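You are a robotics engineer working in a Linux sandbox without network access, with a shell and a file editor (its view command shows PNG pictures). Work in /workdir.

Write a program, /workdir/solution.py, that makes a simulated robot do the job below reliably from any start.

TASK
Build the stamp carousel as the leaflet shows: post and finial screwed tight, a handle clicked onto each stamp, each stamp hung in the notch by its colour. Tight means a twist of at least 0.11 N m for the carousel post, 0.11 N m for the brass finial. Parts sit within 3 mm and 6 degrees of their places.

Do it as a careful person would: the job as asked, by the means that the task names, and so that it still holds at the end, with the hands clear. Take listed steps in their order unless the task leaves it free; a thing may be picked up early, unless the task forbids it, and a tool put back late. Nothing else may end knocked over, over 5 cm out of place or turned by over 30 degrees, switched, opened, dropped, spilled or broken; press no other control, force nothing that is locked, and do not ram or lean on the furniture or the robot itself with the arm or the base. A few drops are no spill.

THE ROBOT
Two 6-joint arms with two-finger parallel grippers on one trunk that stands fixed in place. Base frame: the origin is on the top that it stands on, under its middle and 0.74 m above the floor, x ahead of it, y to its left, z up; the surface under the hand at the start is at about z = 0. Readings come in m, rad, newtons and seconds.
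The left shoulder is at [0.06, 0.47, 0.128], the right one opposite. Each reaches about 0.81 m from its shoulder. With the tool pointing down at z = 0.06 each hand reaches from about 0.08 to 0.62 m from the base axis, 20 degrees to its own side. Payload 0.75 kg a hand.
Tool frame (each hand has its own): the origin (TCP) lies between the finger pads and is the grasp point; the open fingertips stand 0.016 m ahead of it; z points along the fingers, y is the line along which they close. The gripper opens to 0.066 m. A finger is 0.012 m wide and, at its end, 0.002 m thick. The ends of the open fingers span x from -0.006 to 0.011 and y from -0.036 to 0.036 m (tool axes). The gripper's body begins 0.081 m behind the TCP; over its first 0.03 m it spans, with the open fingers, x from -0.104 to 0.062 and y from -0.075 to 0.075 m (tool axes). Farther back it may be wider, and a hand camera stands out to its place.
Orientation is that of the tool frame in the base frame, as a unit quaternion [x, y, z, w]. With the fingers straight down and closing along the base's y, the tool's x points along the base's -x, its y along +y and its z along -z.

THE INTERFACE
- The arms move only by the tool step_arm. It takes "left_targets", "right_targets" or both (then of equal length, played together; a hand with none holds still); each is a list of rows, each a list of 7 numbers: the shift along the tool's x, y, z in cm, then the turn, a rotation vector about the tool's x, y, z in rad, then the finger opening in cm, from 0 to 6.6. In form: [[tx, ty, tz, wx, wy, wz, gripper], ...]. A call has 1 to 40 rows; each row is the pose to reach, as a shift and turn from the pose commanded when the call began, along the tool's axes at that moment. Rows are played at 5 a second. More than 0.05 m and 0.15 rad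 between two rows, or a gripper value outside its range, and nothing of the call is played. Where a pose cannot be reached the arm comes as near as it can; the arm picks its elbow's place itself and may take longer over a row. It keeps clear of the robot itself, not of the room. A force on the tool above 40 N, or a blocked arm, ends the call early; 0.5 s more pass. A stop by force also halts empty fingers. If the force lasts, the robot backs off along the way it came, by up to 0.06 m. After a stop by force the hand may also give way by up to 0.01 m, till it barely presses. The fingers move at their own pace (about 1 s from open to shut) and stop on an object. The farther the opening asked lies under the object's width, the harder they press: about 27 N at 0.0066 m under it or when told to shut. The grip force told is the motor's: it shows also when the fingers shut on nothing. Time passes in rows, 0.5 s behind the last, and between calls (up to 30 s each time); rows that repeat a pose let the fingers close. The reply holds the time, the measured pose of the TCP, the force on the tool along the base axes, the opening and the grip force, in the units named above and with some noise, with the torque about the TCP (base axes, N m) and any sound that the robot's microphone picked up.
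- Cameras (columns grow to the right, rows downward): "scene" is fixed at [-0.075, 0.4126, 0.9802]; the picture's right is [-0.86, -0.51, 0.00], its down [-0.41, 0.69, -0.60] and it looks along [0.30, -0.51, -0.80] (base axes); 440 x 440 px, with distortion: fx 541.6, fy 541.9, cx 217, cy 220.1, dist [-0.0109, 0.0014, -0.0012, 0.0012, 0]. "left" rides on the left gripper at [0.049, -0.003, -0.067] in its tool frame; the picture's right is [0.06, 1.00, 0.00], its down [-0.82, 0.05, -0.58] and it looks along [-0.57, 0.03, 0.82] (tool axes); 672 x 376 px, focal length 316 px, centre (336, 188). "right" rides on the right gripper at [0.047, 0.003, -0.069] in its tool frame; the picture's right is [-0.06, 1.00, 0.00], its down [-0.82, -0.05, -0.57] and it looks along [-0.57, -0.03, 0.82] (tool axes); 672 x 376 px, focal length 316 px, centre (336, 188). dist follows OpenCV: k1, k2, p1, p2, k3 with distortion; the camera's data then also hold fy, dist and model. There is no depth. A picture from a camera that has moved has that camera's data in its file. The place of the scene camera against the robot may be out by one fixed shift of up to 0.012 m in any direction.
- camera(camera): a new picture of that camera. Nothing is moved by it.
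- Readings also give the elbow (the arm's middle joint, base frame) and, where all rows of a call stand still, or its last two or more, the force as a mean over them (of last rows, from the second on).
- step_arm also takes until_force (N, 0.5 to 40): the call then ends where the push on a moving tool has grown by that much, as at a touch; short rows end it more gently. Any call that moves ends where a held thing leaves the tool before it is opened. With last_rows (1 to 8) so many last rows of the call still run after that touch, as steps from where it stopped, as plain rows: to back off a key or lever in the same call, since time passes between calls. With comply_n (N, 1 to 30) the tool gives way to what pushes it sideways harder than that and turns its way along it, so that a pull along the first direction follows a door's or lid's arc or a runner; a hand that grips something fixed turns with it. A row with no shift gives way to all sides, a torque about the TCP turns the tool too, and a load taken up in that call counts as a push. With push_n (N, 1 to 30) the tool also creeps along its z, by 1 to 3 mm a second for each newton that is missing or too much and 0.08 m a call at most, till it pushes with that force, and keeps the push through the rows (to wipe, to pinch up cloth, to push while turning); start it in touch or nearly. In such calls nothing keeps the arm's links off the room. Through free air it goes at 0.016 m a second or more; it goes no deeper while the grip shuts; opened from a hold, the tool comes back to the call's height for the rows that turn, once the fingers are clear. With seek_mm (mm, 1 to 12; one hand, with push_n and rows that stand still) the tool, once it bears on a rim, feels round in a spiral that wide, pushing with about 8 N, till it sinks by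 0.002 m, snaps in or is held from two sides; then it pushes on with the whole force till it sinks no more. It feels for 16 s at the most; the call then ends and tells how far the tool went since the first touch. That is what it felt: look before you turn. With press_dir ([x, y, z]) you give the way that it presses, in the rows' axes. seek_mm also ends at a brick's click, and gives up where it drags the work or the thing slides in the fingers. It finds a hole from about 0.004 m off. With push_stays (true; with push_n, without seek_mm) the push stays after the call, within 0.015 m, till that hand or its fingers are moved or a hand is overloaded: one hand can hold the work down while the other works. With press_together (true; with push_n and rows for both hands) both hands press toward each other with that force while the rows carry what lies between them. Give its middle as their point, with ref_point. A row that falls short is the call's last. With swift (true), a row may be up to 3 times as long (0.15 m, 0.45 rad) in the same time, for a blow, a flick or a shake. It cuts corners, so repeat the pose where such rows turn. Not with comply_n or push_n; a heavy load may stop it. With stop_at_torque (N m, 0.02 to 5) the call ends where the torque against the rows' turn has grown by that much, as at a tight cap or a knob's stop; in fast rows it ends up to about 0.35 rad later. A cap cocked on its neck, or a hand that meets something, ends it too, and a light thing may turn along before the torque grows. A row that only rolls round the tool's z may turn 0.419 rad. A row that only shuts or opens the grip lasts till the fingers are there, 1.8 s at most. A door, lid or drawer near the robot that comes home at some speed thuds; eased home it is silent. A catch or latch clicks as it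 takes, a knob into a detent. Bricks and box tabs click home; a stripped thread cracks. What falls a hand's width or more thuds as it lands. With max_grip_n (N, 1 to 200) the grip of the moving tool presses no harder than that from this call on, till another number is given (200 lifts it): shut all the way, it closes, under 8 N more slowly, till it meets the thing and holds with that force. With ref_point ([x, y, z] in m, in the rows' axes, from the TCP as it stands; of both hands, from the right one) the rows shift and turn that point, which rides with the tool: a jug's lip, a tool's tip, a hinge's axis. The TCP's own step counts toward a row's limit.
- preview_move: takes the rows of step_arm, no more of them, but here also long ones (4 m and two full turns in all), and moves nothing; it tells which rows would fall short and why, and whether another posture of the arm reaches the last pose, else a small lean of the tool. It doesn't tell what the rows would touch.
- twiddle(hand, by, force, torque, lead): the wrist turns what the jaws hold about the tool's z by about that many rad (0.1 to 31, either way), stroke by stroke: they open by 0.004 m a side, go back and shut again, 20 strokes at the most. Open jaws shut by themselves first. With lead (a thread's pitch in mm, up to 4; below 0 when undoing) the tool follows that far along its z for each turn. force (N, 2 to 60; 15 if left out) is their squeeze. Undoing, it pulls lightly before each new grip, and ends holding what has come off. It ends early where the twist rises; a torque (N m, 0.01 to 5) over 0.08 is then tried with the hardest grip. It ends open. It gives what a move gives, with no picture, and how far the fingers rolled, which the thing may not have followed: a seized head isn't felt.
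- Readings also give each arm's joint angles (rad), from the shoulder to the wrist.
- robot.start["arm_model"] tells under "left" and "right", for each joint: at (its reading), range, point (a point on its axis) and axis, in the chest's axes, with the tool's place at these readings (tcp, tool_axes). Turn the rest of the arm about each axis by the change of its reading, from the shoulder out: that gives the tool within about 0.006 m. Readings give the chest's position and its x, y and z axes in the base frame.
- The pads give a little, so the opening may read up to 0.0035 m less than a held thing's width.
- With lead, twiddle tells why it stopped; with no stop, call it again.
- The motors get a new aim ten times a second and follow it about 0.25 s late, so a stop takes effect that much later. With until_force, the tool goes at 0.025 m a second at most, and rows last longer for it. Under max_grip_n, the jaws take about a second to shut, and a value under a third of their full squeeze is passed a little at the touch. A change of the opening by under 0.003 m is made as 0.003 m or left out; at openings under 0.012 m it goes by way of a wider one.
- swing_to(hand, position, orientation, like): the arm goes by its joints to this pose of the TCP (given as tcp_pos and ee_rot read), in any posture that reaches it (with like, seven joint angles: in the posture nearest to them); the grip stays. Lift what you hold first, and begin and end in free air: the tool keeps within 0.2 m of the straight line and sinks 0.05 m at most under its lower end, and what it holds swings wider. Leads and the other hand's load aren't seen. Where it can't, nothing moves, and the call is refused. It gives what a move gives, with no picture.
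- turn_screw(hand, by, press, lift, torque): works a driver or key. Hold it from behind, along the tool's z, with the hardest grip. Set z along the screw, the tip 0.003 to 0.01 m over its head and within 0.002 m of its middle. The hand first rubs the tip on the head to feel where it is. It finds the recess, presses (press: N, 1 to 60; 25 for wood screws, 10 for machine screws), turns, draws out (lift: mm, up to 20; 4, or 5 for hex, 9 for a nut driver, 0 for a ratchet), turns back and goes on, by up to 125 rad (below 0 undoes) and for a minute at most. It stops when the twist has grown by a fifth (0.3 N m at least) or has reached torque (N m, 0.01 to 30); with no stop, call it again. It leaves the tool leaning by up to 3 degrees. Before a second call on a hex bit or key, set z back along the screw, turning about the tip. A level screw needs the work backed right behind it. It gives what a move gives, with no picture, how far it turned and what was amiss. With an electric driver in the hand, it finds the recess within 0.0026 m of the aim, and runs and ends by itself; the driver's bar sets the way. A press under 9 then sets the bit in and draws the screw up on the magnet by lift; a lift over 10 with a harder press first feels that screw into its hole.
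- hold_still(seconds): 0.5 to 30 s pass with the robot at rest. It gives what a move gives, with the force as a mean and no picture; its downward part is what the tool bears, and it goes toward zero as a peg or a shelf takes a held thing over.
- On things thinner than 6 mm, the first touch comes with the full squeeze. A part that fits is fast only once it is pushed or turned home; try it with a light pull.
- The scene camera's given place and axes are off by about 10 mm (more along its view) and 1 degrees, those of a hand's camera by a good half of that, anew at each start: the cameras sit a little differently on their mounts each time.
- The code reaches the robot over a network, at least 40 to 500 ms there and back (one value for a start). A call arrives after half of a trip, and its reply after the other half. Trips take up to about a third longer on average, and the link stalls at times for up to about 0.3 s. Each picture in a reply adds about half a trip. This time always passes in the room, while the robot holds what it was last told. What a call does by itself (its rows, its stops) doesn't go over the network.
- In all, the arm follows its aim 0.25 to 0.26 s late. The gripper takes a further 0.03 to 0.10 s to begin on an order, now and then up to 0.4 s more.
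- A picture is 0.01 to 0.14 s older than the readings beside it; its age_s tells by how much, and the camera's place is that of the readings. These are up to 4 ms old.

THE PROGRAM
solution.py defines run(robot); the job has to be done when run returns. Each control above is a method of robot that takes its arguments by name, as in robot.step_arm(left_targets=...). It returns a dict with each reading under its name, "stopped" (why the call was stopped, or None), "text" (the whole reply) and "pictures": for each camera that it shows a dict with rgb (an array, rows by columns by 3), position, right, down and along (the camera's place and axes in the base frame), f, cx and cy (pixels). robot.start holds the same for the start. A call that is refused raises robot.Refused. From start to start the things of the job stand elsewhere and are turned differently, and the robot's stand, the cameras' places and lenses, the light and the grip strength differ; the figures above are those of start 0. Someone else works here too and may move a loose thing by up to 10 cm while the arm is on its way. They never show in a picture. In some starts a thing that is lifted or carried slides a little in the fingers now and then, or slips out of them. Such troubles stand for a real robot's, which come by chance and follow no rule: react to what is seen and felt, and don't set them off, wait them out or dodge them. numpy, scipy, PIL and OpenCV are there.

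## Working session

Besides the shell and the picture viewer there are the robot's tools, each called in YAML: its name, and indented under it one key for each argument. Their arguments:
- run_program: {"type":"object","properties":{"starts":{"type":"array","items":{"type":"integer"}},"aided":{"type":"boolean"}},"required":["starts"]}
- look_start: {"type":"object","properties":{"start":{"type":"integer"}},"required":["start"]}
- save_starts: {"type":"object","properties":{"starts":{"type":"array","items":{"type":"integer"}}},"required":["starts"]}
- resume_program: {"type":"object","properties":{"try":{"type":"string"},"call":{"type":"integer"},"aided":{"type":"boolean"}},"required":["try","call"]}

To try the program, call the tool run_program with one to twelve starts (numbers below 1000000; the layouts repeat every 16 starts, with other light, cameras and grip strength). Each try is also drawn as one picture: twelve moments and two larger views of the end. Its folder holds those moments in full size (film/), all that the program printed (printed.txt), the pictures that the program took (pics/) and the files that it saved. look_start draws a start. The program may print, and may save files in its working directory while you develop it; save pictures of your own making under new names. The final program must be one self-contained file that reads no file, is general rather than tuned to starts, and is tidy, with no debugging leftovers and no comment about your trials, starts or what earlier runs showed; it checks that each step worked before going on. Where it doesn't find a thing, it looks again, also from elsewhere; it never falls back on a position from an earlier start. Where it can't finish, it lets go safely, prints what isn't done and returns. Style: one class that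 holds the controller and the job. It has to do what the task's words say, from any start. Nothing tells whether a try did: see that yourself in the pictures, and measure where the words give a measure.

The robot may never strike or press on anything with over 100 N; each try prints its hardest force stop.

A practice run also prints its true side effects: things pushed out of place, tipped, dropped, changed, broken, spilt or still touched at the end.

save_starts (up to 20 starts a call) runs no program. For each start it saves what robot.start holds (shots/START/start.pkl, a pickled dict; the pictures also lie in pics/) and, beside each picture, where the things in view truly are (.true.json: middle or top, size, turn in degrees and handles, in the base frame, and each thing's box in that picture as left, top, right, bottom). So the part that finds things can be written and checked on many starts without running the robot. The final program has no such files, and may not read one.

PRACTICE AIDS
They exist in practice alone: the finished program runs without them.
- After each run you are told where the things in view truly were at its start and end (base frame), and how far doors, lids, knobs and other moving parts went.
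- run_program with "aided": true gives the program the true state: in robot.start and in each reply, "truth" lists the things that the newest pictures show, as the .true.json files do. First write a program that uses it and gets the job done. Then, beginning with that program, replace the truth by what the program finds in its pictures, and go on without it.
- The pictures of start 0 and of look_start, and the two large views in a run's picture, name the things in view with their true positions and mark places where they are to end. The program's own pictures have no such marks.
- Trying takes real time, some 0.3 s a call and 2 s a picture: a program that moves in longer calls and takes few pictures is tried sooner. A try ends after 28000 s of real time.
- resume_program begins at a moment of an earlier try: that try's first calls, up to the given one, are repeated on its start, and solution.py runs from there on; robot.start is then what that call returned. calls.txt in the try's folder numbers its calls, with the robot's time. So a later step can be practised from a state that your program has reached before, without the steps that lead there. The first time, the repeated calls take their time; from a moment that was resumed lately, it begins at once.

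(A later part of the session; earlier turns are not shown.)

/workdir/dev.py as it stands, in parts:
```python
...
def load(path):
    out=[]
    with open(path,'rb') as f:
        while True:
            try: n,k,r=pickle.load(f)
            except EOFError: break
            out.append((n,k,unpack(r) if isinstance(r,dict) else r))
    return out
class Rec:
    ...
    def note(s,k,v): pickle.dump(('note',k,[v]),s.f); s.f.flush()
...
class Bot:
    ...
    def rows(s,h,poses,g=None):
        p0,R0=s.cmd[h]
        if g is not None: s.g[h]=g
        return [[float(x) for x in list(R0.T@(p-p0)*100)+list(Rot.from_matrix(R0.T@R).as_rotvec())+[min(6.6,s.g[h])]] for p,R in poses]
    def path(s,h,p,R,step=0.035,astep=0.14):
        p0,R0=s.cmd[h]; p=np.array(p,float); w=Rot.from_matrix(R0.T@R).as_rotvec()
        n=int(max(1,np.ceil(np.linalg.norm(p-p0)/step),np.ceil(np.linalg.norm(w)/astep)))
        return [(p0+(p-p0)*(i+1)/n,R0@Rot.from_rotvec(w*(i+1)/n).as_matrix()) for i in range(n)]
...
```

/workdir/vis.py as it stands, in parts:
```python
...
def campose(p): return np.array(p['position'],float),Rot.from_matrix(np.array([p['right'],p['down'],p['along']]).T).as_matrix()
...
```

View /workdir/start0/pics/000_scene.png

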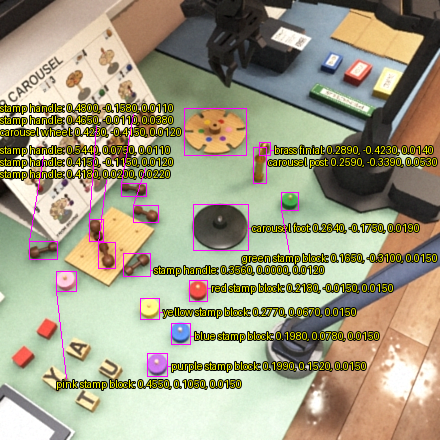

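```bash
cd /workdir; cat an4.py; echo ------; cat an5.py; echo -----; cat an7.py; cat mont.py; python3 - <<'E'
import pickle,json
s=pickle.load(open('shots/0/start.pkl','rb'))
print(s['arm_model']['right'])
for t in json.load(open('shots/0/pics/000_scene.true.json')) if isinstance(json.load(open('shots/0/pics/000_scene.true.json')),list) else json.load(open('shots/0/pics/000_scene.true.json')).items(): print(t)
E
```

```text
import sys,pickle
from dev import *; from kin import IDX,Arm; from vis import *
from scipy.optimize import least_squares
np.set_printoptions(precision=2,suppress=True,linewidth=200)
data=pickle.load(open('an3.pkl','rb'))
def profs(g):
    return {'block':mm([0,0,17+g[0],0,17+g[0],1.5,18,1.5,18,16.3+g[1],17.3,17+g[1],3.5,17,3.5,28,2.7,29,0,29]),
 'foot':mm([0,0,60,0,60,5+g[2],56+g[3],8+g[2],15,14,12,26,4,26,4,37,3,38,0,38]),
 'wheel':mm([0,0,75.3,0,75.3,8+g[4],15,8,15,24,0,24])}
def grav(arm,q):
    p,R,P,A=arm.fk(q,True)
    coms=[(1,(P[1]+P[2])/2,.8),(2,(P[2]+P[4])/2,.7),(4,P[4]+R[:,2]*.09,.6)]
    return np.array([sum(m*np.cross(c-P[j],[0,0,-9.81])@A[j] for l,c,m in coms if l>=j) for j in range(6)])
for run,(O,D,s0) in data.items():
    arms={h:Arm(s0,h) for h in ('left','right')}; keys=list(O)
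    for d in D:
        a=arms[d.h]; d.G=grav(a,d.q); p,R,P,A=a.fk(d.q,True); d.P,d.A,d.Rt,d.p=P,A,R,p
        d.tau=np.array([np.cross(A[j],p-P[j])@d.st[d.h+'_contact_force']+A[j]@d.st[d.h+'_torque'] for j in range(6)])
        d.m=[(keys.index(m[0]),'block' if m[0] in CH else m[0],unit(m[1][:,:2]),m[4][:,0],m[2],m[3]) for m in d.M]
    def pose(d,x):
        dq=x[:6]+np.r_[0,x[12]*d.G[1],x[13]*d.G[2],x[14]*d.G[3],x[14]*d.G[4],0]+x[15:21]*d.tau
        t=d.t0+d.Rt@x[6:9]; R=rv(d.Rt@x[9:12])@d.R0
        for j in range(5,-1,-1):
            Q=rv(d.A[j]*dq[j]); t=d.P[j]+Q@(t-d.P[j]); R=Q@R
        return t,R
    N=23
    def fun(x,mask):
        pr=profs(x[2*N:2*N+5]*1000); o=x[2*N+5:].reshape(-1,2); out=[]
        for d in D:
            xa=(x[:N] if d.h=='left' else x[N:2*N])*mask; t,R=pose(d,xa)
            for i,k,cs,s,n,e in d.m:
                kk=np.arange(len(pr[k])); P=np.c_[cs*np.interp(s,kk,pr[k][:,0])[:,None]+O[keys[i]][:2]+o[i],np.interp(s,kk,pr[k][:,1])]
                r=((C+(proj((P-t)@R)-C)*(1+xa[22])-e)*n).sum(1)+xa[21]*100
                out.append(np.sign(r)*np.sqrt(.5*np.log1p(r*r/.5)))
        return np.r_[np.concatenate(out),x[:2*N]/.03,x[2*N:2*N+5]/.003,o.ravel()/.0001]
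    for name,on in (('offs+mount',list(range(12))+[21]),('+grav',list(range(15))+[21]),('+tau',list(range(22))),('+f',range(23))):
        mask=np.zeros(N);mask[list(on)]=1
        if name=='offs+mount': x=np.zeros(2*N+5+2*len(keys))
        s=least_squares(fun,x,args=(mask,),x_scale=.01,max_nfev=25,method='lm' if 0 else 'trf'); x=s.x
        print(run,name,round(s.cost,1),'rms',np.sqrt(np.mean(s.fun**2)).round(3),'geom',x[2*N:2*N+5]*1000)
        for xa in (x[:N],x[N:2*N]): print('    off',np.degrees(xa[:6]),'mnt',xa[6:9]*1000,np.degrees(xa[9:12]),'sag',np.degrees(xa[12:15]),'tau',np.degrees(xa[15:21]),'bias',(xa[21]*100).round(2),xa[22].round(4))
    print('obj',x[2*N+5:]*1000)
    E=[]
    for d in D:
        t,R=pose(d,x[:N] if d.h=='left' else x[N:2*N])
        if len(d.M)>=5: E.append(np.r_[(d.t-t)*1000,np.degrees(Rot.from_matrix(d.R@R.T).as_rotvec())])
    print('free-vs-model std',np.std(E,0))
------
import sys,pickle
from dev import *; from vis import *
from scipy.optimize import least_squares
np.set_printoptions(precision=2,suppress=True,linewidth=200)
MN={('004_start0','left'):[-9.85,-4.62,-1.15,.35,.11,.4],('004_start0','right'):[4.56,-2.9,-4.99,.12,.28,-.3],('004_start3','left'):[3.85,-2.97,-1.13,-.01,-.44,0],('004_start3','right'):[12.72,-4.71,-7.5,.63,.88,.44]}
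NOM={'left':([47,-3,-67.5],[-28.03,-26.43,83.62]),'right':([47,3,-68.3],[-26.88,-28.53,90.2])}
def mount(h,x): return np.array(NOM[h][0])/1000+x[:3]/1000, rv(np.radians(x[3:]))@rv(np.radians(NOM[h][1]))
V=[]
for ci,(run,h) in enumerate(MN):
    L=load(f'runs/{run}/log.pkl');cnt=0
    for n,k,r in L:
        if n=='step_arm': st=r
        if n=='camera' and k['camera']==h:
            cnt+=1
            if cnt in(1,2,3,5,7,9,11): V.append((ci,h,st[h+'_grip_width'],prep(r['pictures'][h]['rgb'])))
m0=np.array(list(MN.values()))
t,R=mount('right',m0[1])
def tri(p66,p25):
    d=[R@ray([671-p[0],375-p[1]]) for p in (p66,p25)]; o=[t-[0,.033,0],t-[0,.0125,0]]
    s=np.linalg.lstsq(np.c_[d[0],-d[1]],o[1]-o[0],rcond=None)[0]; return (o[0]+d[0]*s[0])*1000
B,Cc=tri((218,244),(285,240)),tri((222,216),(286,212))
def onplane(p,y):
    d=R@ray([671-p[0],375-p[1]]); return (t+d*(.033+y-t[1])/d[1]-[0,.033,0])*1000
print(B,Cc,onplane((133,0),.001),[onplane((40,197),y) for y in(.005,.01,.015)],tri((0,187),(125,172)))
A=tri((0,187),(125,172)); D=onplane((150,40),.001)
S0=np.array([[B+(A-B)*.8,B+(A-B)*.05],[B+(Cc-B)*.15,B+(Cc-B)*.85],[Cc+(D-Cc)*.05,D]])
def pts(S,ci,h,w,m):
    t,R=mount(h,m); U=[];N=[]
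    for sg in(1,-1):
        for s,n in zip(S,(20,5,20)):
            P=(s[0]+np.linspace(0,1,n)[:,None]*(s[1]-s[0]))/1000+[0,w/2,0]; P=P*[1,sg,1]; u=proj((P-t)@R); d=unit(u[-1]-u[0]); U.append(u);N.append(np.tile(np.array([d[1],-d[0]])*-sg,(n,1)))
    return np.concatenate(U),np.concatenate(N)
S=S0.copy();m=m0.copy();bias=np.zeros(4)
for reach in(10,8,5,3,2):
    E=[]
    for ci,h,w,v in V:
        u,n=pts(S,ci,h,w,m[ci]); e,st,fi,fo=edges(v,u,n,[0,0,-1],reach); E.append((e,(st>.6)&(fi[:,2]<-1)))
    def fun(x):
        S=x[:18].reshape(3,2,3);m=x[18:42].reshape(4,6);o=[]
        for (ci,h,w,v),(e,ok) in zip(V,E):
            u,n=pts(S,ci,h,w,m[ci]); r=((u-e)*n).sum(1)[ok]+x[42+ci]; c=(reach*.2)**2; o.append(np.sign(r)*np.sqrt(c*np.log1p(r*r/c)))
        return np.r_[np.concatenate(o),(S-S0).ravel()/10,((m-m0)/[.5,.5,1.5,.15,.15,.7]).ravel(),x[42:]/.3]
    s=least_squares(fun,np.r_[S.ravel(),m.ravel(),bias]);S=s.x[:18].reshape(3,2,3);m=s.x[18:42].reshape(4,6);bias=s.x[42:]
    print(reach,np.sqrt(np.mean(s.fun**2)),np.mean([e[1].mean() for e in E]))
print(S.reshape(3,6).round(2).tolist(),m,bias,sep='\n')
ims=[]
for ci,h,w,v in V[7:9]+V[17:19]:
    im=(255*(v.rgb/255)**.55).astype(np.uint8);u,n=pts(S,ci,h,w,m[ci])
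    for a,b in zip(u,n): cv2.line(im,tuple(int(i) for i in a.round()),tuple(int(i) for i in (a+4*b).round()),(255,0,255))
    ims.append(im[::-1,::-1])
cv2.imwrite('v/m.png',np.vstack([np.hstack(ims[:2]),np.hstack(ims[2:])])[:,:,::-1])
-----
import sys,pickle
from dev import *; from kin import IDX,Arm; from vis import *
from scipy.optimize import least_squares
np.set_printoptions(precision=2,suppress=True,linewidth=200)
def grav(arm,q):
    p,R,P,A=arm.fk(q,True)
    coms=[(1,(P[1]+P[2])/2,.8),(2,(P[2]+P[4])/2,.7),(4,P[4]+R[:,2]*.09,.6)]
    return np.array([sum(m*np.cross(c-P[j],[0,0,-9.81])@A[j] for l,c,m in coms if l>=j) for j in range(6)])
x=np.r_[np.radians([0.01,-0.88,0.09,0.37,-1.31,-0.02]),np.array([4.56,-2.9,-4.99])/1000,np.radians([.12,.28,-.6]),np.radians([.04,.28,-.4])]
V=[]
for run in('005_start0','003_start0'):
  if run[2]=='5': L=load(f'runs/{run}/log.pkl'); s0=L[0][2]
  else: L=[y for st,c in pickle.load(open(f'runs/{run}/log.pkl','rb')) for y in(('step_arm',0,st),('camera',0,c))]
  a=Arm(s0,'right')
  for n,k,r in L:
    if n=='step_arm': st=r
    if n=='camera':
        p=r['pictures']['right'];t0,R0=campose(p);q=np.array(st['right_joint angles'])[IDX];G=grav(a,q);_,Rt,P,A=a.fk(q,True)
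        dq=x[:6]+np.r_[0,x[12]*G[1],x[13]*G[2],x[14]*G[3],x[14]*G[4],0]; t=t0+Rt@x[6:9]; R=rv(Rt@x[9:12])@R0
        for j in range(5,-1,-1):
            Q=rv(A[j]*dq[j]); t=P[j]+Q@(t-P[j]); R=Q@R
        v=prep(p['rgb']);v.t,v.R=t,R;V.append(v)
pickle.dump(V,open('an7.pkl','wb'))
def dirv(az,tilt): az,tilt=np.radians([az,tilt]); return np.array([np.sin(tilt)*np.cos(az),np.sin(tilt)*np.sin(az),np.cos(tilt)])
JOBS={
'post':(lambda g:[0,0,g[0],0,g[0],g[1],g[2],g[1],g[2],g[3],13,g[3],13,g[4],g[5],g[4],g[5],g[6]-1,g[5]-1,g[6],g[7],g[6],g[7],105,g[7]-1,106,0,106],[10,13,8,68,72,4.8,96,3],[.259,-.339,0],(0,0),[2,3,4,5,6,7],W['post']),
'finial':(lambda g:[0,0,g[0],0,g[0],g[1],g[2],18,g[3],23,g[4],27,0,27],[12.2,12,10.5,7,2],[.289,-.423,0],(0,0),[2,3,5,17],W['post']),
'foot':(lambda g:[0,0,60,0,60,g[0],g[1],g[2],g[3],g[4],g[5],g[6],g[7],g[6],g[7],37,g[7]-1,38,0,38],[6.5,56,9.5,15,14,12,26,4],[.264,-.175,0],(0,0),[2,6,7,8,9,18],[0,0,-1]),
'block':(lambda g:[0,0,g[0],0,g[0],2,18,2,18,g[1]-1,17,g[1],g[2],g[1],g[2],28,g[2]-1,29,0,29],[17,19.5,3.5],[.218,-.015,0],(0,0),[8,11,20],W['red']),
'handle':(lambda g:[0,0,g[0],0,g[0],g[1],g[2],g[3],g[2],g[4],g[5],g[4],12.5,g[6],12.5,g[7],g[8],52,g[9],56,0,56],[10,12,4.5,14,35,11,37,46,10.5,5],[.415,-.115,.0115],(171,85),[19,18,12],W['handle']),
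}
ims=[]
for name in sys.argv[1:]:
    f,g0,o0,(az,tl),views,w=JOBS[name]; g=np.array(g0,float); o0=np.array(o0); pz=np.zeros(5); dv=np.zeros((len(views),3)); ng=len(g)
    def pose(pz,d,v):
        a=dirv(az+pz[3],tl+pz[4]) if name=='handle' else np.array([0,0,1.]); o=o0+(pz[:3]+d)/1000-(a*.028 if name=='handle' else 0); return v.R.T@(o-v.t),v.R.T@a
    if name=='handle':
        best=[]
        for z in range(0,360,5):
            az=z;o,a=pose(pz,dv[0],V[views[0]]);X,n,S,B=contour(mm(f(g)),o,a);best.append((np.minimum(edges(V[views[0]],proj(X),n,w,4)[1],.6).sum(),z))
        az=max(best)[1];print('az',az)
    for reach in(10,8,6,4,3,2,2):
        M=[]
        for i,vi in enumerate(views):
            v=V[vi];o,a=pose(pz,dv[i],v);X,n,S,B=contour(mm(f(g)),o,a,2);e,st,fi,fo=edges(v,proj(X),n,w,reach);ok=st>.15
            if name=='foot':
                e2,st2,_,_=edges(v,proj(X),n,[0,0,1],reach);m=S[:,0]>5.5;e[m]=e2[m];ok[m]=st2[m]>.15
            if name=='block':
                e2,st2,_,_=edges(v,proj(X),n,[-1,-1,0],reach);m=S[:,0]>5.5;e[m]=e2[m];ok[m]=st2[m]>.15
            M.append((S[ok],n[ok],e[ok],B))
        def fun(x):
            pr=mm(f(x[:ng]));k=np.arange(len(pr));out=[];d=x[ng+5:-1].reshape(-1,3)
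            for i,(S,n,e,B) in enumerate(M):
                o,a=pose(x[ng:ng+5],d[i],V[views[i]]);r=np.interp(S[:,0],k,pr[:,0]);z=np.interp(S[:,0],k,pr[:,1])
                X=o+np.outer(z,a)+np.c_[r*np.cos(S[:,1]),r*np.sin(S[:,1])]@B[:2];res=((proj(X)-e)*n).sum(1)+x[-1];c=(reach*.25)**2
                out.append(np.sign(res)*np.sqrt(c*np.log1p(res**2/c)))
            return np.r_[np.concatenate(out),(x[:ng]-g0)/4,x[ng:ng+5]/[1,1,.2,20,2],d.ravel()/1,x[-1]*10]
        s=least_squares(fun,np.r_[g,pz,dv.ravel(),0]);g=s.x[:ng];pz=s.x[ng:ng+5];dv=s.x[ng+5:-1].reshape(-1,3)
    print(name,np.round(f(g),1).tolist(),pz,'bias',s.x[-1].round(2),'dv',abs(dv).max().round(1))
    for i in {'post':(1,3),'finial':(0,2),'foot':(0,3),'block':(0,2),'handle':(0,1)}[name]:
        v=V[views[i]];o,a=pose(pz,dv[i],v);u=proj(contour(mm(f(g)),o,a,2)[0]);lo=u.min(0)-6;sc=min(480/(u.max(0)+6-lo))
        im=cv2.warpAffine((255*(v.rgb/255)**.7).astype(np.uint8),np.array([[sc,0,-lo[0]*sc],[0,sc,-lo[1]*sc]]),(480,480),flags=cv2.INTER_CUBIC)
        for p in (u-lo)*sc: cv2.circle(im,tuple(int(i) for i in p.round()),1,(255,0,255),-1)
        ims.append(im[::-1,::-1])
while len(ims)%4: ims.append(ims[0]*0)
cv2.imwrite('v/m.png',np.vstack([np.hstack(ims[i:i+4]) for i in range(0,len(ims),4)])[:,:,::-1])
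import sys
from PIL import Image, ImageDraw
def mont(files,out,cols=2,scale=1,rot=False,crop=None):
    ims=[Image.open(f).convert('RGB') for f in files]
    if crop: ims=[i.crop(crop) for i in ims]
    if rot: ims=[i.rotate(180) for i in ims]
    ims=[i.resize((int(i.width*scale),int(i.height*scale)),Image.LANCZOS) for i in ims]
    w=max(i.width for i in ims);h=max(i.height for i in ims)
    W=Image.new('RGB',(w*cols,h*((len(ims)+cols-1)//cols)))
    for k,i in enumerate(ims):
        ImageDraw.Draw(i).text((3,3),files[k].split('/')[-1],fill=(255,0,255))
        W.paste(i,((k%cols)*w,(k//cols)*h))
    W.save(out)
if __name__=='__main__':
    import argparse
    p=argparse.ArgumentParser();p.add_argument('files',nargs='+');p.add_argument('-o',default='v/m.png');p.add_argument('-c',type=int,default=2);p.add_argument('-s',type=float,default=1);p.add_argument('-r',action='store_true');p.add_argument('-x',type=int,nargs=4)
    a=p.parse_args();mont(a.files,a.o,a.c,a.s,a.r,a.x)
{'at': [0.36669, -0.17034, 0.0, 1.65475, -0.00279, 1.66836, 0.36582], 'range': [[-3.05433, 3.05433], [-1.81514, 1.22173], [0.0, 0.0], [0.03491, 3.10669], [-3.05433, 3.05433], [-1.8326, 2.19911], [-3.05433, 3.05433]], 'point': [[0.06, -0.47, -0.048], [0.06, -0.47, 0.0], [0.06, -0.47, 0.0], [0.0673, -0.4672, 0.3058], [0.2533, -0.3957, 0.323], [0.3463, -0.36, 0.3316], [0.3453, -0.3607, 0.2269]], 'axis': [[0.0, 0.0, 1.0], [-0.3586, 0.9335, 0.0], [0.0, 0.0, 0.0], [-0.3586, 0.9335, 0.0], [0.93, 0.3572, 0.0861], [-0.3584, 0.9336, -0.0027], [-0.0096, -0.0066, -0.9999]], 'slides': [False, False, False, False, False, False, False], 'tcp': [0.3445, -0.3613, 0.1319], 'tool_axes': [[-1.0, 0.0002, 0.0088], [0.0001, 1.0, -0.0066], [-0.0088, -0.0066, -0.9999]]}
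('time_s', 0.0)
('things', [{'name': 'carousel foot', 'centre': [0.264, -0.175, 0.019], 'size': [0.12, 0.12, 0.038], 'yaw': 45.0, 'tilt': 0, 'foot_top_z': [0.0, 0.038], 'box': [193, 204, 248, 250]}, {'name': 'carousel wheel', 'centre': [0.423, -0.415, 0.012], 'size': [0.151, 0.151, 0.024], 'yaw': 5.0, 'tilt': 0, 'foot_top_z': [0.0, 0.024], 'box': [184, 108, 246, 155]}, {'name': 'red stamp block', 'centre': [0.218, -0.015, 0.015], 'size': [0.036, 0.036, 0.029], 'yaw': 58.0, 'tilt': 0, 'foot_top_z': [0.0, 0.029], 'box': [189, 280, 207, 301]}, {'name': 'yellow stamp block', 'centre': [0.277, 0.067, 0.015], 'size': [0.036, 0.036, 0.029], 'yaw': -104.0, 'tilt': 0, 'foot_top_z': [0.0, 0.029], 'box': [140, 298, 159, 319]}, {'name': 'green stamp block', 'centre': [0.165, -0.31, 0.015], 'size': [0.036, 0.036, 0.029], 'yaw': 108.0, 'tilt': 0, 'foot_top_z': [0.0, 0.029], 'box': [281, 192, 298, 210]}, {'name': 'blue stamp block', 'centre': [0.198, 0.078, 0.015], 'size': [0.036, 0.036, 0.029], 'yaw': -26.0, 'tilt': 0, 'foot_top_z': [0.0, 0.029], 'box': [171, 323, 190, 344]}, {'name': 'purple stamp block', 'centre': [0.199, 0.152, 0.015], 'size': [0.036, 0.036, 0.029], 'yaw': -133.0, 'tilt': 0, 'foot_top_z': [0.0, 0.029], 'box': [147, 353, 167, 376]}, {'name': 'pink stamp block', 'centre': [0.455, 0.105, 0.015], 'size': [0.036, 0.036, 0.029], 'yaw': -94.0, 'tilt': 0, 'foot_top_z': [0.0, 0.029], 'box': [56, 271, 76, 291]}, {'name': 'carousel post', 'centre': [0.259, -0.339, 0.053], 'size': [0.026, 0.026, 0.106], 'yaw': 105.0, 'tilt': 0, 'foot_top_z': [0.0, 0.106], 'box': [253, 147, 266, 183]}, {'name': 'brass finial', 'centre': [0.289, -0.423, 0.014], 'size': [0.025, 0.025, 0.027], 'yaw': -102.0, 'tilt': 0, 'foot_top_z': [0.0, 0.027], 'box': [259, 142, 270, 155]}, {'name': 'stamp handle',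 'centre': [0.418, 0.02, 0.022], 'size': [0.025, 0.025, 0.056], 'yaw': 13.0, 'tilt': 86, 'foot_top_z': [0.007, 0.037], 'box': [98, 242, 115, 268]}, {'name': 'stamp handle', 'centre': [0.356, 0.0, 0.012], 'size': [0.025, 0.025, 0.056], 'yaw': 159.0, 'tilt': 87, 'foot_top_z': [-0.008, 0.031], 'box': [123, 253, 150, 276]}, {'name': 'stamp handle', 'centre': [0.415, -0.115, 0.012], 'size': [0.025, 0.025, 0.056], 'yaw': -99.0, 'tilt': 85, 'foot_top_z': [-0.007, 0.03], 'box': [133, 205, 158, 222]}, {'name': 'stamp handle', 'centre': [0.544, 0.075, 0.011], 'size': [0.025, 0.025, 0.056], 'yaw': 159.0, 'tilt': 86, 'foot_top_z': [-0.006, 0.028], 'box': [29, 241, 57, 259]}, {'name': 'stamp handle', 'centre': [0.465, -0.011, 0.038], 'size': [0.025, 0.025, 0.056], 'yaw': 90.0, 'tilt': 0, 'foot_top_z': [0.01, 0.066], 'box': [89, 219, 103, 241]}, {'name': 'stamp handle', 'centre': [0.48, -0.158, 0.011], 'size': [0.025, 0.025, 0.056], 'yaw': -60.0, 'tilt': 86, 'foot_top_z': [-0.006, 0.028], 'box': [121, 183, 146, 196]}])
```

```bash
cd /workdir; cat > t1.py <<'E'
from dev import *; from vis import campose
np.set_printoptions(precision=3,suppress=True,linewidth=200)
def Rz(a): c,s=np.cos(a),np.sin(a); return np.array([[c,-s,0],[s,c,0],[0,0,1]])
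def Ry(a): c,s=np.cos(a),np.sin(a); return np.array([[c,0,s],[0,1,0],[-s,0,c]])
def fk(S,q):
    e=S+Rz(q[0])@Ry(q[1])@[0.06,0,0.30]; R3=Rz(q[0])@Ry(q[1]+q[2]); w=e+R3[:,2]*0.3; R=R3@Rz(q[3])@Ry(q[4])@Rz(q[5]); return w+R[:,2]*0.2,R,e
L=load('runs/004_start0/log.pkl'); s0=L[0][2]
print(s0['chest position'],s0['arm_model']['left'])
for h in('left','right'):
  S=np.array([.06,.47 if h=='left' else -.47,.1283]);E=[];Cm=[]
  for n,k,r in L:
    if n=='step_arm':
        st=r;q=np.array(r[h+'_joint angles'])[[0,1,3,4,5,6]];p,R,e=fk(S,q)
        if h+'_targets' in k:E.append(np.r_[(p-r[h+'_tcp_pos'])*1e3,np.degrees(Rot.from_matrix(R.T@Rot.from_quat(r[h+'_ee_rot']).as_matrix()).as_rotvec()),(e-r[h+'_elbow'])*1e3])
    if n=='camera' and k['camera']==h:
        t,Rc=campose(r['pictures'][h]); Cm.append(np.r_[R.T@(t-p)*1e3,R.T@(t-st[h+'_tcp_pos'])*1e3,np.degrees(Rot.from_matrix(R.T@Rc).as_rotvec())])
  print(np.mean(E,0),np.std(E,0)); print(np.mean(Cm,0),np.std(Cm,0))
print([np.array(r['right_joint angles'])[1]/ (2*np.pi/4096) for n,k,r in L if n=='step_arm' and 'right_targets' in k][:20])
E
python3 t1.py
```

```text
[0.0001, 0.0, 0.1283] {'at': [0.00262, -0.06545, 0.0, 1.56242, -0.00227, 1.66103, 0.00122], 'range': [[-3.05433, 3.05433], [-1.81514, 1.22173], [0.0, 0.0], [0.03491, 3.10669], [-3.05433, 3.05433], [-1.8326, 2.19911], [-3.05433, 3.05433]], 'point': [[0.06, 0.47, -0.048], [0.06, 0.47, 0.0], [0.06, 0.47, 0.0], [0.0998, 0.4699, 0.3033], [0.2993, 0.4694, 0.318], [0.399, 0.4691, 0.3254], [0.3973, 0.4694, 0.2207]], 'axis': [[0.0, 0.0, -1.0], [0.0026, 1.0, 0.0], [0.0, 0.0, 0.0], [0.0026, 1.0, 0.0], [-0.9973, 0.0025, -0.0738], [0.0024, 1.0, 0.0023], [0.0164, -0.0024, 0.9999]], 'slides': [False, False, False, False, False, False, False], 'tcp': [0.3958, 0.4696, 0.1257], 'tool_axes':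 [[-0.9999, 0.0003, 0.0156], [0.0004, 1.0, 0.0024], [-0.0156, 0.0024, -0.9999]]}
[  0.131 735.306  -0.062  -6.985  -0.05   50.499   0.189 253.707   0.074] [  0.263 151.367   0.342  10.54    0.079  74.195   0.333 110.125   0.345]
[ 459.185 -430.564  -35.453    8.672   19.772  -67.206  -19.392  -16.357   58.799] [210.883 320.37   63.229  31.524  27.587   5.09   12.687  32.229 114.539]
[ 0.088  0.331 -0.089 -0.003 -0.054  0.047  0.177  0.353  0.134] [0.235 0.204 0.272 0.062 0.075 0.062 0.299 0.375 0.302]
[ 47.14    2.696 -68.388  46.989   2.883 -68.258 -26.918 -28.601  90.192] [0.227 0.264 0.272 0.176 0.205 0.27  0.077 0.068 0.083]
[np.float64(126.46833749945425), np.float64(126.46833749945425), np.float64(126.46833749945425), np.float64(126.46833749945425), np.float64(126.46833749945425), np.float64(126.46833749945425), np.float64(104.95568215160894), np.float64(340.29109368409854), np.float64(58.018979574491894), np.float64(385.92399896740676), np.float64(149.28479014110837), np.float64(308.34805998578275), np.float64(216.4303507722619), np.float64(222.94933724130595), np.float64(18.25316211332329), np.float64(344.85438421242935), np.float64(-125.16454020564544), np.float64(88.65821597899885), np.float64(96.48099974185169), np.float64(-41.06961475497741)]
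```

```bash
cd /workdir; cat > ctl.py <<'E'
import numpy as np, cv2
from types import SimpleNamespace as NS
from scipy.spatial.transform import Rotation as Rot
UP=np.array([0,0,1.])
JOINTS=[0,1,3,4,5,6]
UPPER=np.array([.06,0,.30]); FORE=.30; HAND=.20
PLAY=np.radians([.15,.5,.3,.08,.17,.17])
def rv(v): return cv2.Rodrigues(np.asarray(v,float))[0]
def rotvec(R): return Rot.from_matrix(R).as_rotvec()
def Rz(a): c,s=np.cos(a),np.sin(a); return np.array([[c,-s,0],[s,c,0],[0,0,1]])
def Ry(a): c,s=np.cos(a),np.sin(a); return np.array([[c,0,s],[0,1,0],[-s,0,c]])
def wrap(a): return (a+np.pi)%(2*np.pi)-np.pi
def down(yaw,lean=0.): return Rz(yaw)@Ry(np.pi-lean)
def forward(arm,q):
    R1=Rz(q[0]); elbow=arm.shoulder+R1@Ry(q[1])@UPPER; R3=R1@Ry(q[1]+q[2]); wrist=elbow+R3[:,2]*FORE
    R4=R3@Rz(q[3]); R=R4@Ry(q[4])@Rz(q[5])
    return NS(p=wrist+R[:,2]*HAND,R=R,points=np.array([arm.shoulder,arm.shoulder,elbow,wrist,wrist,wrist]),axes=np.array([UP,R1[:,1],R1[:,1],R3[:,2],R4[:,1],R[:,2]]))
def inverse(arm,p,R,near):
    w=p-R[:,2]*HAND-arm.shoulder; r=np.hypot(w[0],w[1]); d=np.hypot(r,w[2]); up=np.linalg.norm(UPPER); kink=np.arctan2(UPPER[0],UPPER[2])
    if not .1<d<up+FORE-.004: return None
    a=np.arctan2(r,w[2]); q0=np.arctan2(w[1],w[0])
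    q1=a-np.arccos((d*d+up*up-FORE**2)/(2*d*up))-kink; q12=a+np.arccos((d*d+FORE**2-up*up)/(2*d*FORE))
    M=(Rz(q0)@Ry(q12)).T@R; b=np.arccos(np.clip(M[2,2],-1,1)); f=np.arctan2(M[1,2],M[0,2]); t=np.arctan2(M[2,1],-M[2,0])
    c=[np.array([q0,q1,q12-q1,f,b,t]),np.array([q0,q1,q12-q1,wrap(f+np.pi),-b,wrap(t+np.pi)])]
    q=min(c,key=lambda q:abs(q[3]-near[3])+abs(q[4]-near[4]))
    return q if ((q>arm.range[:,0]+.04)&(q<arm.range[:,1]-.04)).all() else None
def weight(k):
    P,A=k.points,k.axes; c=np.array([(P[1]+P[2])/2*.8,(P[2]+P[3])/2*.7,(P[3]+k.R[:,2]*.09)*.6]); m=np.array([.8,.7,.6])
    out=np.zeros(6)
    for j,i in((1,0),(2,1),(3,2),(4,2)): out[j]=np.cross(c[i:].sum(0)-m[i:].sum()*P[j],[0,0,-9.81])@A[j]
    return out
def bend(arm,q): return arm.cal[:6]+weight(forward(arm,q))*arm.cal[[12,12,13,14,14,14]]
class Ctl:
    def __init__(s,robot):
        s.robot=robot; s.arms={}
        for h in('left','right'):
            m=robot.start['arm_model'][h]; sg=np.array([-1,1,1,-1,1,-1]) if h=='left' else np.ones(6)
            s.arms[h]=NS(name=h,sign=sg,shoulder=np.add(m['point'][1],robot.start['chest position']),range=np.array(m['range'])[JOINTS],cal=np.zeros(15),lead=np.zeros(6),q=None,opening=robot.start[h+'_grip_width'])
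        s.left,s.right=s.arms['left'],s.arms['right']; s.read(robot.start)
    def read(s,reply):
        s.reply=reply
        for a in s.arms.values():
            a.q=np.array(reply[a.name+'_joint angles'])[JOINTS]*a.sign; a.width=reply[a.name+'_grip_width']; a.force=np.array(reply[a.name+'_contact_force'])
    def pose(s,a): k=forward(a,a.q+bend(a,a.q)); return k.p,k.R
    def solve(s,a,p,R,near=None):
        q=inverse(a,np.asarray(p,float),R,a.q if near is None else near)
        return None if q is None else q-bend(a,q)
    def play(s,a,path,rest=1,contact=False,**kw):
        aim=a.q+a.lead; k0=forward(a,aim); rows=[]; lead=a.lead; last=a.q
        for q in path:
            moved=abs(q-last)>0.0008; lead=np.where(moved,PLAY*np.sign(q-last),lead); last=np.where(moved,q,last); aim=last+lead; k=forward(a,aim)
            rows.append([float(x) for x in (*(k0.R.T@(k.p-k0.p)*100),*rotvec(k0.R.T@k.R),min(6.6,a.opening*100))])
        r=s.robot.step_arm(**{a.name+'_targets':rows+rows[-1:]*rest},**kw); s.read(r)
        a.lead=aim-a.q if contact and not r['stopped'] else np.clip(aim-a.q,-PLAY,PLAY)
        if r['stopped']: print('STOP',r['stopped'])
        if 'out of reach' in r['text']: print(r['text'][:300])
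        return r
    def sweep(s,a,q1,step=.04):
        T=np.linspace(0,1,13); K=[forward(a,a.q+(q1-a.q)*t) for t in T]
        n=int(np.ceil(12*max(max(np.linalg.norm(u.p-v.p)/step,np.linalg.norm(rotvec(u.R.T@v.R))/.125) for u,v in zip(K,K[1:]))+1e-6))
        P=[a.q+(q1-a.q)*(i+1)/n for i in range(n)]
        for i in range(0,n,38): r=s.play(a,P[i:i+38])
        return r
    def line(s,a,p,R=None,step=.02,**kw):
        p0,R0=s.pose(a); R=R0 if R is None else R; w=rotvec(R0.T@R); n=int(max(1,np.ceil(np.linalg.norm(p-p0)/step),np.ceil(np.linalg.norm(w)/.11)))
        return s.play(a,[s.solve(a,p0+(p-p0)*(i+1)/n,R0@rv(w*(i+1)/n)) for i in range(n)],**kw)
    def settle(s,a,p,R,tol=.0006,tries=4,**kw):
        for i in range(tries):
            s.line(a,p,R,**kw); e=s.pose(a)[0]-p; print('   settle',i,(e*1e3).round(1),np.degrees(rotvec(s.pose(a)[1]@R.T)).round(2))
            if np.linalg.norm(e)<tol: break
    def raw(s,a,rows,**kw):
        r=s.robot.step_arm(**{a.name+'_targets':[[float(x) for x in list(w)+[min(6.6,a.opening*100)]] for w in rows]},**kw); s.read(r); return r
    def grip(s,a,opening,**kw): a.opening=opening; return s.raw(a,[[0]*6],**kw)
E
cat > exp.py <<'E'
from ctl import *
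import dev,sys
np.set_printoptions(precision=3,suppress=True,linewidth=200)
CAL={'right':np.r_[np.radians([0.01,-0.88,0.09,0.37,-1.31,-0.02]),np.array([4.56,-2.9,-4.99])/1000,np.radians([.12,.28,-.6]),np.radians([.04,.28,-.4])]}
class Exp(Ctl):
    def __init__(s,robot):
        super().__init__(dev.Rec(robot))
        for h in CAL: s.arms[h].cal=CAL[h]
        for h in s.arms:
            if robot.start[h+'_gripper_force']>5: s.arms[h].opening=0
    def truth(s,*names,cam='right'):
        r=s.robot.camera(camera=cam); out=[t for t in r['truth'] if any(n in t['name'] for n in names)]
        for t in out: print('  T',t['name'],t['centre'],t['yaw'],t['tilt'])
        return out
    def say(s,tag,r=None,a=None):
        a=a or s.right; r=r or s.reply; p,R=s.pose(a)
        t=[l for l in r['text'].split('\n') if not any(l.startswith(x) for x in('left_','right_','clock','left j','right j','chest','truth'))]
        print(tag,'n',s.robot.n,'t',r['clock'],'p',(p*1e3).round(1),'z',R[:,2].round(3),'F',a.force,'w',a.width,r[a.name+'_gripper_force'],'|',' / '.join(t)[:420])
E
cat > solution.py <<'E'
import sys; sys.path.insert(0,'/workdir')
from exp import *
def run(robot):
    s=Exp(robot); a=s.right
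    P=np.array([.259,-.339,0]); R=down(.6)
    s.sweep(a,s.solve(a,P+[0,0,.16],R)); T=s.truth('post','foot','finial')
    P[:2]=[t for t in T if 'post' in t['name']][0]['centre'][:2]
    s.grip(a,.045)
    s.settle(a,P+[0,0,.13],R); s.settle(a,P+[0,0,.06],R); s.say('at post')
    s.grip(a,0); s.say('gripped'); s.truth('post')
    s.line(a,P+[0,0,.125],R); s.say('lifted'); T=s.truth('post','foot')
    F=np.array([.264,-.175,0]); R=down(.96)
    s.sweep(a,s.solve(a,F+[0,0,.125],R)); T=s.truth('post','foot')
    F[:2]=[t for t in T if 'foot' in t['name']][0]['centre'][:2]
    s.settle(a,F+[0,0,.104],R); s.say('over'); s.truth('post','foot')
E
```

```text
(no output)
```

run_program:
  starts: [0]
  aided: true

```text
start 0: the program ran to its end; ended at 21 s after 21 calls; force stops 0; side effects: carousel post is still touched; picture: runs/006_start0/film.png
truly, at the start (base frame, m): carousel foot middle [0.264, -0.175, 0.019], turned 45.0 degrees; carousel wheel middle [0.423, -0.415, 0.012], turned 5.0 degrees; red stamp block middle [0.218, -0.015, 0.015], turned 58.0 degrees; yellow stamp block middle [0.277, 0.067, 0.015], turned -104.0 degrees; green stamp block middle [0.165, -0.31, 0.015], turned 108.0 degrees; blue stamp block middle [0.198, 0.078, 0.015], turned -26.0 degrees; purple stamp block middle [0.199, 0.152, 0.015], turned -133.0 degrees; pink stamp block middle [0.455, 0.105, 0.015], turned -94.0 degrees; carousel post middle [0.259, -0.339, 0.053], turned 105.0 degrees; brass finial middle [0.289, -0.423, 0.014], turned -102.0 degrees; stamp handle middle [0.418, 0.02, 0.022], turned 13.0 degrees; stamp handle middle [0.356, 0.0, 0.012], turned 159.0 degrees; stamp handle middle [0.415, -0.115, 0.012], turned -99.0 degrees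; stamp handle middle [0.544, 0.075, 0.011], turned 159.0 degrees; stamp handle middle [0.465, -0.011, 0.038], turned 90.0 degrees; stamp handle middle [0.48, -0.158, 0.011], turned -60.0 degrees
truly, at the end (base frame, m): carousel foot middle [0.264, -0.175, 0.019], turned 45.0 degrees; carousel wheel middle [0.423, -0.415, 0.012], turned 5.0 degrees; red stamp block middle [0.218, -0.015, 0.015], turned 58.0 degrees; yellow stamp block middle [0.277, 0.067, 0.015], turned -104.0 degrees; green stamp block middle [0.165, -0.31, 0.015], turned 108.0 degrees; blue stamp block middle [0.198, 0.078, 0.015], turned -26.0 degrees; purple stamp block middle [0.199, 0.152, 0.015], turned -133.0 degrees; pink stamp block middle [0.455, 0.105, 0.015], turned -94.0 degrees; carousel post middle [0.265, -0.173, 0.097], turned 125.0 degrees; brass finial middle [0.289, -0.423, 0.014], turned -102.0 degrees; stamp handle middle [0.418, 0.02, 0.022], turned 13.0 degrees; stamp handle middle [0.356, 0.0, 0.012], turned 159.0 degrees; stamp handle middle [0.415, -0.115, 0.012], turned -99.0 degrees; stamp handle middle [0.544, 0.075, 0.011], turned 159.0 degrees; stamp handle middle [0.465, -0.011, 0.038], turned 90.0 degrees; stamp handle middle [0.48, -0.158, 0.011], turned -60.0 degrees
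  T carousel foot [0.264, -0.175, 0.019] 45.0 0
  T carousel post [0.259, -0.339, 0.053] 105.0 0
  T brass finial [0.289, -0.423, 0.014] -102.0 0
   settle 0 [ 0.6 -0.1 -0.6] [ 0.04 -0.11  0.04]
   settle 1 [ 0.2 -0.3 -1.3] [-0.12  0.13  0.04]
   settle 2 [-0.4 -0.2 -0.1] [-0.03 -0.02 -0.13]
   settle 0 [-0.   0.1  1.5] [ 0.03 -0.09  0.05]
   settle 1 [-0.1  0.6 -0.4] [-0.   -0.04  0.11]
   settle 2 [-0.7  0.2 -0.4] [-0.13  0.15  0.16]
   settle 3 [ 0.7 -0.6  1. ] [ 0.12 -0.23 -0.07]
at post n 10 t 11.3 p [ 259.7 -339.6   61. ] z [ 0.004  0.002 -1.   ] F [2.8 3.  0.3] w 0.0451 0.0 | 
gripped n 11 t 12.6 p [ 259.5 -340.    60.8] z [ 0.003  0.002 -1.   ] F [ 0.8  0.7 -0.9] w 0.0208 26.8 | 
  T carousel post [0.259, -0.339, 0.053] 105.0 1
lifted n 13 t 14.4 p [ 257.9 -339.6  123.2] z [-0.001 -0.001 -1.   ] F [ 0.8 -0.4 -4.5] w 0.0208 26.7 | 
  T carousel foot [0.264, -0.175, 0.019] 45.0 0
  T carousel post [0.258, -0.339, 0.116] 105.0 1
  T carousel foot [0.264, -0.175, 0.019] 45.0 0
  T carousel post [0.267, -0.175, 0.117] 125.0 0
   settle 0 [1.7 1.4 0.5] [-0.44 -0.31 -0.04]
   settle 1 [-2.2  0.9 -3.9] [-0.14  0.51  0.57]
   settle 2 [-1.8 -0.2 -3. ] [-0.53  0.45 -0.17]
   settle 3 [1.2 0.4 0.7] [ 0.32 -0.13 -0.12]
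over n 20 t 21.0 p [ 265.2 -174.6  104.7] z [ 0.002  0.006 -1.   ] F [-0.3  2.  -4.4] w 0.0208 27.1 | 
  T carousel foot [0.264, -0.175, 0.019] 45.0 0
  T carousel post [0.265, -0.173, 0.097] 125.0 1
```

```bash
cd /workdir; python3 - <<'E'
import re
s=open('ctl.py').read()
s=s.replace("        r=s.robot.step_arm(**{a.name+'_targets':rows+rows[-1:]*rest},**kw); s.read(r)\n","        q0,l0=a.q,a.lead\n        r=s.robot.step_arm(**{a.name+'_targets':rows+rows[-1:]*rest},**kw); s.read(r); s.robot.note('play',(a.name,q0,l0,path[-1],aim,a.q))\n")
open('ctl.py','w').write(s)
E
cat > solution.py <<'E'
import sys; sys.path.insert(0,'/workdir')
from exp import *
def run(robot):
    s=Exp(robot); a=s.right
    F=np.array([.264,-.175,0]); R=down(.96); g=np.random.default_rng(0)
    for i in range(8):
        p=F+[0,0,.125]+g.normal(size=3)*.006
        for k in range(4):
            s.line(a,p,R,rest=1 if i<4 else 3); e1=s.pose(a)[0]-p
            if k==0 and i%2: 
                s.read(s.robot.hold_still(seconds=1.5)); print('    held',(s.pose(a)[0]-p-e1)*1e3)
            print(i,k,e1*1e3)
E
```

```text
(no output)
```

resume_program:
  try: "runs/006_start0"
  call: 20
  aided: true

```text
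start 0: the program ran to its end; ended at 69 s after 36 calls; force stops 0; side effects: carousel post is still touched; picture: runs/007_start0/film.png
truly, at the start (base frame, m): carousel foot middle [0.264, -0.175, 0.019], turned 45.0 degrees; carousel wheel middle [0.423, -0.415, 0.012], turned 5.0 degrees; red stamp block middle [0.218, -0.015, 0.015], turned 58.0 degrees; yellow stamp block middle [0.277, 0.067, 0.015], turned -104.0 degrees; green stamp block middle [0.165, -0.31, 0.015], turned 108.0 degrees; blue stamp block middle [0.198, 0.078, 0.015], turned -26.0 degrees; purple stamp block middle [0.199, 0.152, 0.015], turned -133.0 degrees; pink stamp block middle [0.455, 0.105, 0.015], turned -94.0 degrees; carousel post middle [0.259, -0.339, 0.053], turned 105.0 degrees; brass finial middle [0.289, -0.423, 0.014], turned -102.0 degrees; stamp handle middle [0.418, 0.02, 0.022], turned 13.0 degrees; stamp handle middle [0.356, 0.0, 0.012], turned 159.0 degrees; stamp handle middle [0.415, -0.115, 0.012], turned -99.0 degrees; stamp handle middle [0.544, 0.075, 0.011], turned 159.0 degrees; stamp handle middle [0.465, -0.011, 0.038], turned 90.0 degrees; stamp handle middle [0.48, -0.158, 0.011], turned -60.0 degrees
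truly, at the end (base frame, m): carousel foot middle [0.264, -0.175, 0.019], turned 45.0 degrees; carousel wheel middle [0.423, -0.415, 0.012], turned 5.0 degrees; red stamp block middle [0.218, -0.015, 0.015], turned 58.0 degrees; yellow stamp block middle [0.277, 0.067, 0.015], turned -104.0 degrees; green stamp block middle [0.165, -0.31, 0.015], turned 108.0 degrees; blue stamp block middle [0.198, 0.078, 0.015], turned -26.0 degrees; purple stamp block middle [0.199, 0.152, 0.015], turned -133.0 degrees; pink stamp block middle [0.455, 0.105, 0.015], turned -94.0 degrees; carousel post middle [0.272, -0.178, 0.119], turned 125.0 degrees; brass finial middle [0.289, -0.423, 0.014], turned -102.0 degrees; stamp handle middle [0.418, 0.02, 0.022], turned 13.0 degrees; stamp handle middle [0.356, 0.0, 0.012], turned 159.0 degrees; stamp handle middle [0.415, -0.115, 0.012], turned -99.0 degrees; stamp handle middle [0.544, 0.075, 0.011], turned 159.0 degrees; stamp handle middle [0.465, -0.011, 0.038], turned 90.0 degrees; stamp handle middle [0.48, -0.158, 0.011], turned -60.0 degrees
0 0 [-0.201  0.285  3.832]
0 1 [0.111 0.068 3.832]
0 2 [ 0.368 -0.56   1.331]
0 3 [ 0.712 -0.066  0.109]
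    held [0. 0. 0.]
1 0 [1.393 1.019 0.087]
1 1 [ 0.198 -0.681 -0.1  ]
1 2 [ 0.257 -0.597 -0.383]
1 3 [ 0.074  0.383 -0.104]
2 0 [-0.75   1.248  0.441]
2 1 [ 0.655  0.699 -0.444]
2 2 [ 0.624  0.002 -0.271]
2 3 [ 0.392 -0.325 -0.269]
    held [-0.751  0.144 -0.28 ]
3 0 [ 0.583  0.319 -0.196]
3 1 [ 0.286 -0.556  0.018]
3 2 [-0.027 -0.343  0.716]
3 3 [0.398 0.092 0.714]
4 0 [ 0.488 -0.327  0.607]
4 1 [ 0.114 -0.094  0.259]
4 2 [ 0.061  0.167 -0.023]
4 3 [ 0.278  0.503 -0.025]
    held [0.341 0.498 0.557]
5 0 [-1.269 -1.211 -0.856]
5 1 [-0.932 -0.72  -1.001]
5 2 [-0.11  -0.186 -0.165]
5 3 [-0.354  0.709  0.394]
6 0 [1.309 0.06  1.607]
6 1 [0.862 1.69  0.791]
6 2 [-0.512  0.349 -1.178]
6 3 [-0.738 -1.274 -0.036]
    held [-0.174 -0.239 -0.28 ]
7 0 [-0.255  0.201  0.156]
7 1 [-0.015 -1.301  0.334]
7 2 [ 0.4   -0.733  0.047]
7 3 [ 0.4   -0.733  0.047]
```

```bash
cd /workdir; cat > t2.py <<'E'
from dev import *
np.set_printoptions(precision=2,suppress=True,linewidth=220,sign=' ',floatmode='fixed')
for run in('006_start0','007_start0'):
  for n,k,r in load(f'runs/{run}/log.pkl'):
    if n=='note' and k=='play':
        h,q0,l0,qt,aim,q=r[0]; d=np.degrees
        print('want',d(qt-q0)[:5],'dcmd',d(aim-q0-l0)[:5],'got',d(q-q0)[:5],'lag',d(aim-q)[:5])
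E
python3 t2.py
```

```text
want [-0.01 -1.64 -2.86 -0.08  4.82] dcmd [ 0.00 -2.14 -3.16 -0.16  4.99] got [ 0.00 -2.29 -2.81  0.00  4.70] lag [ 0.00  0.15 -0.35 -0.16  0.29]
want [-0.01  0.65 -0.05 -0.08  0.12] dcmd [ 0.00  1.00 -0.05 -0.08  0.12] got [ 0.00  0.00  0.00 -0.11  0.00] lag [ 0.00  1.15 -0.35 -0.05  0.29]
want [-0.01  0.65 -0.05  0.03  0.12] dcmd [ 0.00  0.65 -0.05  0.00  0.12] got [ 0.00  0.40  0.00 -0.17  0.11] lag [ 0.00  0.75 -0.35  0.12  0.17]
want [-0.01  0.25 -0.05  0.20  0.00] dcmd [ 0.00  0.25 -0.05  0.20  0.00] got [ 0.00  0.29 -0.11  0.00  0.00] lag [ 0.00  0.46 -0.23  0.28  0.17]
want [-0.21 -0.30  0.74  0.20 -0.40] dcmd [-0.36 -1.26  1.27  0.20 -0.74] got [-0.29  0.00  0.34  0.17 -0.29] lag [-0.08 -0.80  0.69  0.11 -0.29]
want [ 0.07 -0.30  0.39  0.03 -0.12] dcmd [ 0.30 -0.30  0.39 -0.00 -0.12] got [ 0.00 -0.29  0.40  0.00  0.00] lag [ 0.22 -0.51  0.29  0.08 -0.29]
want [ 0.07 -0.01 -0.01  0.03 -0.12] dcmd [ 0.07  0.00  0.00  0.00 -0.12] got [ 0.00  0.00  0.06  0.00 -0.11] lag [ 0.22 -0.50  0.24  0.08 -0.17]
want [ 0.07 -0.01 -0.06  0.03 -0.00] dcmd [ 0.07  0.00 -0.60  0.00 -0.00] got [ 0.11  0.00 -0.06  0.00 -0.11] lag [ 0.11 -0.50 -0.31  0.08 -0.06]
want [-0.17  2.40 -1.81  0.03 -0.51] dcmd [-0.42  3.40 -1.81  0.00 -0.62] got [ 0.00  2.18 -1.60  0.11 -0.97] lag [-0.32  0.73 -0.50 -0.03  0.30]
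want [-0.17  0.23 -0.20 -0.08  0.47] dcmd [-0.17  0.23 -0.20 -0.13  0.47] got [-0.29  0.40 -0.34  0.11  0.40] lag [-0.03  0.32 -0.16 -0.28  0.24]
want [ 0.12 -0.18  0.14 -0.20  0.07] dcmd [ 0.30 -1.00  0.60 -0.20  0.07] got [ 0.00 -0.11  0.11 -0.11  0.00] lag [ 0.27 -0.56  0.33 -0.16  0.24]
want [ 0.12 -0.06  0.03 -0.08  0.07] dcmd [ 0.12 -0.06 -0.00 -0.08  0.07] got [ 0.00  0.00  0.00  0.00  0.11] lag [ 0.27 -0.56  0.30 -0.16  0.12]
want [ 1.29 -3.26  3.20 -0.08 -0.02] dcmd [ 1.29 -3.26  3.20 -0.08  0.00] got [ 1.26 -3.09  3.04 -0.11  0.06] lag [ 0.18 -0.66  0.46 -0.05  0.07]
want [-0.08 -0.16  0.11  0.03 -0.07] dcmd [-0.38 -0.16  0.11  0.00 -0.31] got [ 0.00 -0.17  0.11 -0.29  0.00] lag [-0.23 -0.49  0.29  0.24 -0.24]
want [-0.08  0.01 -0.01  0.32 -0.07] dcmd [-0.08  0.00  0.00  0.32 -0.07] got [ 0.00 -0.11  0.00  0.11  0.00] lag [-0.23 -0.38  0.29  0.28 -0.24]
want [-0.08  0.12 -0.01  0.20 -0.07] dcmd [-0.08  1.00  0.00  0.20 -0.07] got [-0.17  0.00  0.00  0.29 -0.17] lag [-0.06  0.62  0.29 -0.00 -0.07]
want [ 1.18  0.37  1.26 -0.08 -1.41] dcmd [ 1.39  0.37  1.27 -0.16 -1.51] got [ 0.97  0.23  1.32  0.11 -1.49] lag [ 0.35  0.64  0.24 -0.28 -0.09]
want [ 0.20  0.14 -0.06 -0.20  0.08] dcmd [ 0.20  0.14 -0.60 -0.20  0.34] got [ 0.29  0.06  0.00 -0.40  0.00] lag [ 0.06  0.59 -0.36  0.12  0.25]
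want [-0.09  0.09 -0.06  0.20  0.08] dcmd [-0.30  0.09 -0.06  0.20  0.08] got [ 0.00  0.23 -0.23  0.06  0.29] lag [-0.24  0.36 -0.13  0.23 -0.04]
want [-0.09 -0.14  0.17  0.15 -0.21] dcmd [-0.09 -1.00  0.60  0.15 -0.34] got [ 0.00  0.00  0.00  0.00 -0.11] lag [-0.24 -0.64  0.47  0.23 -0.27]
want [-1.56  0.13 -1.32  0.15  1.11] dcmd [-1.56  1.13 -1.92  0.15  1.45] got [-1.60  0.00 -0.97  0.34  1.09] lag [-0.10  0.63 -0.64 -0.12  0.19]
want [ 0.05  0.13 -0.23 -0.20  0.02] dcmd [ 0.30  0.13 -0.23 -0.20  0.00] got [ 0.00  0.11  0.00  0.00  0.00] lag [ 0.20  0.52 -0.53 -0.28  0.17]
want [ 0.05  0.02 -0.23 -0.20  0.02] dcmd [ 0.05 -0.00 -0.23 -0.20  0.00] got [ 0.00  0.00 -0.17 -0.11  0.00] lag [ 0.20  0.50 -0.36 -0.16  0.17]
want [ 0.05  0.02 -0.06 -0.08  0.02] dcmd [ 0.05  0.00 -0.06 -0.08  0.00] got [ 0.11  0.00 -0.11  0.00  0.00] lag [ 0.08  0.50 -0.24 -0.16  0.17]
want [-0.11  2.02 -2.73 -0.08  0.80] dcmd [-0.35  2.02 -2.78 -0.08  0.80] got [-0.17  2.01 -3.04 -0.29  1.03] lag [-0.09  0.51  0.01  0.12 -0.06]
want [ 0.06  0.01  0.31  0.20 -0.23] dcmd [ 0.30 -0.00  0.60  0.20 -0.34] got [ 0.17  0.17 -0.06  0.06 -0.23] lag [ 0.04  0.33  0.67  0.23 -0.18]
want [-0.11 -0.16  0.37  0.15 -0.01] dcmd [-0.30 -0.99  0.37  0.15 -0.00] got [ 0.00  0.00  0.40  0.11 -0.06] lag [-0.26 -0.66  0.27  0.11 -0.11]
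want [-0.11 -0.16 -0.03  0.03  0.05] dcmd [-0.11 -0.16  0.00 -0.00  0.33] got [-0.11 -0.40  0.29  0.00  0.00] lag [-0.15 -0.26 -0.02  0.08  0.22]
want [-1.67 -0.83  0.47  0.03  0.33] dcmd [-1.67 -1.07  0.79  0.00  0.33] got [-1.60 -0.57  0.11  0.00  0.86] lag [-0.22 -0.76  0.66  0.08 -0.36]
want [-0.07 -0.26  0.30  0.03 -0.53] dcmd [-0.07 -0.26  0.30  0.00 -0.53] got [-0.17 -0.34  0.34  0.00 -0.29] lag [-0.05 -0.41  0.26  0.08 -0.41]
want [ 0.10  0.09 -0.04  0.03 -0.24] dcmd [ 0.30  1.00  0.00  0.00 -0.24] got [ 0.00  0.00  0.06  0.00 -0.29] lag [ 0.25  0.59  0.20  0.08 -0.12]
want [ 0.10  0.09 -0.10  0.03  0.05] dcmd [ 0.10  0.09 -0.60  0.00  0.34] got [ 0.00  0.00  0.00  0.00  0.00] lag [ 0.25  0.59 -0.40  0.08  0.22]
```

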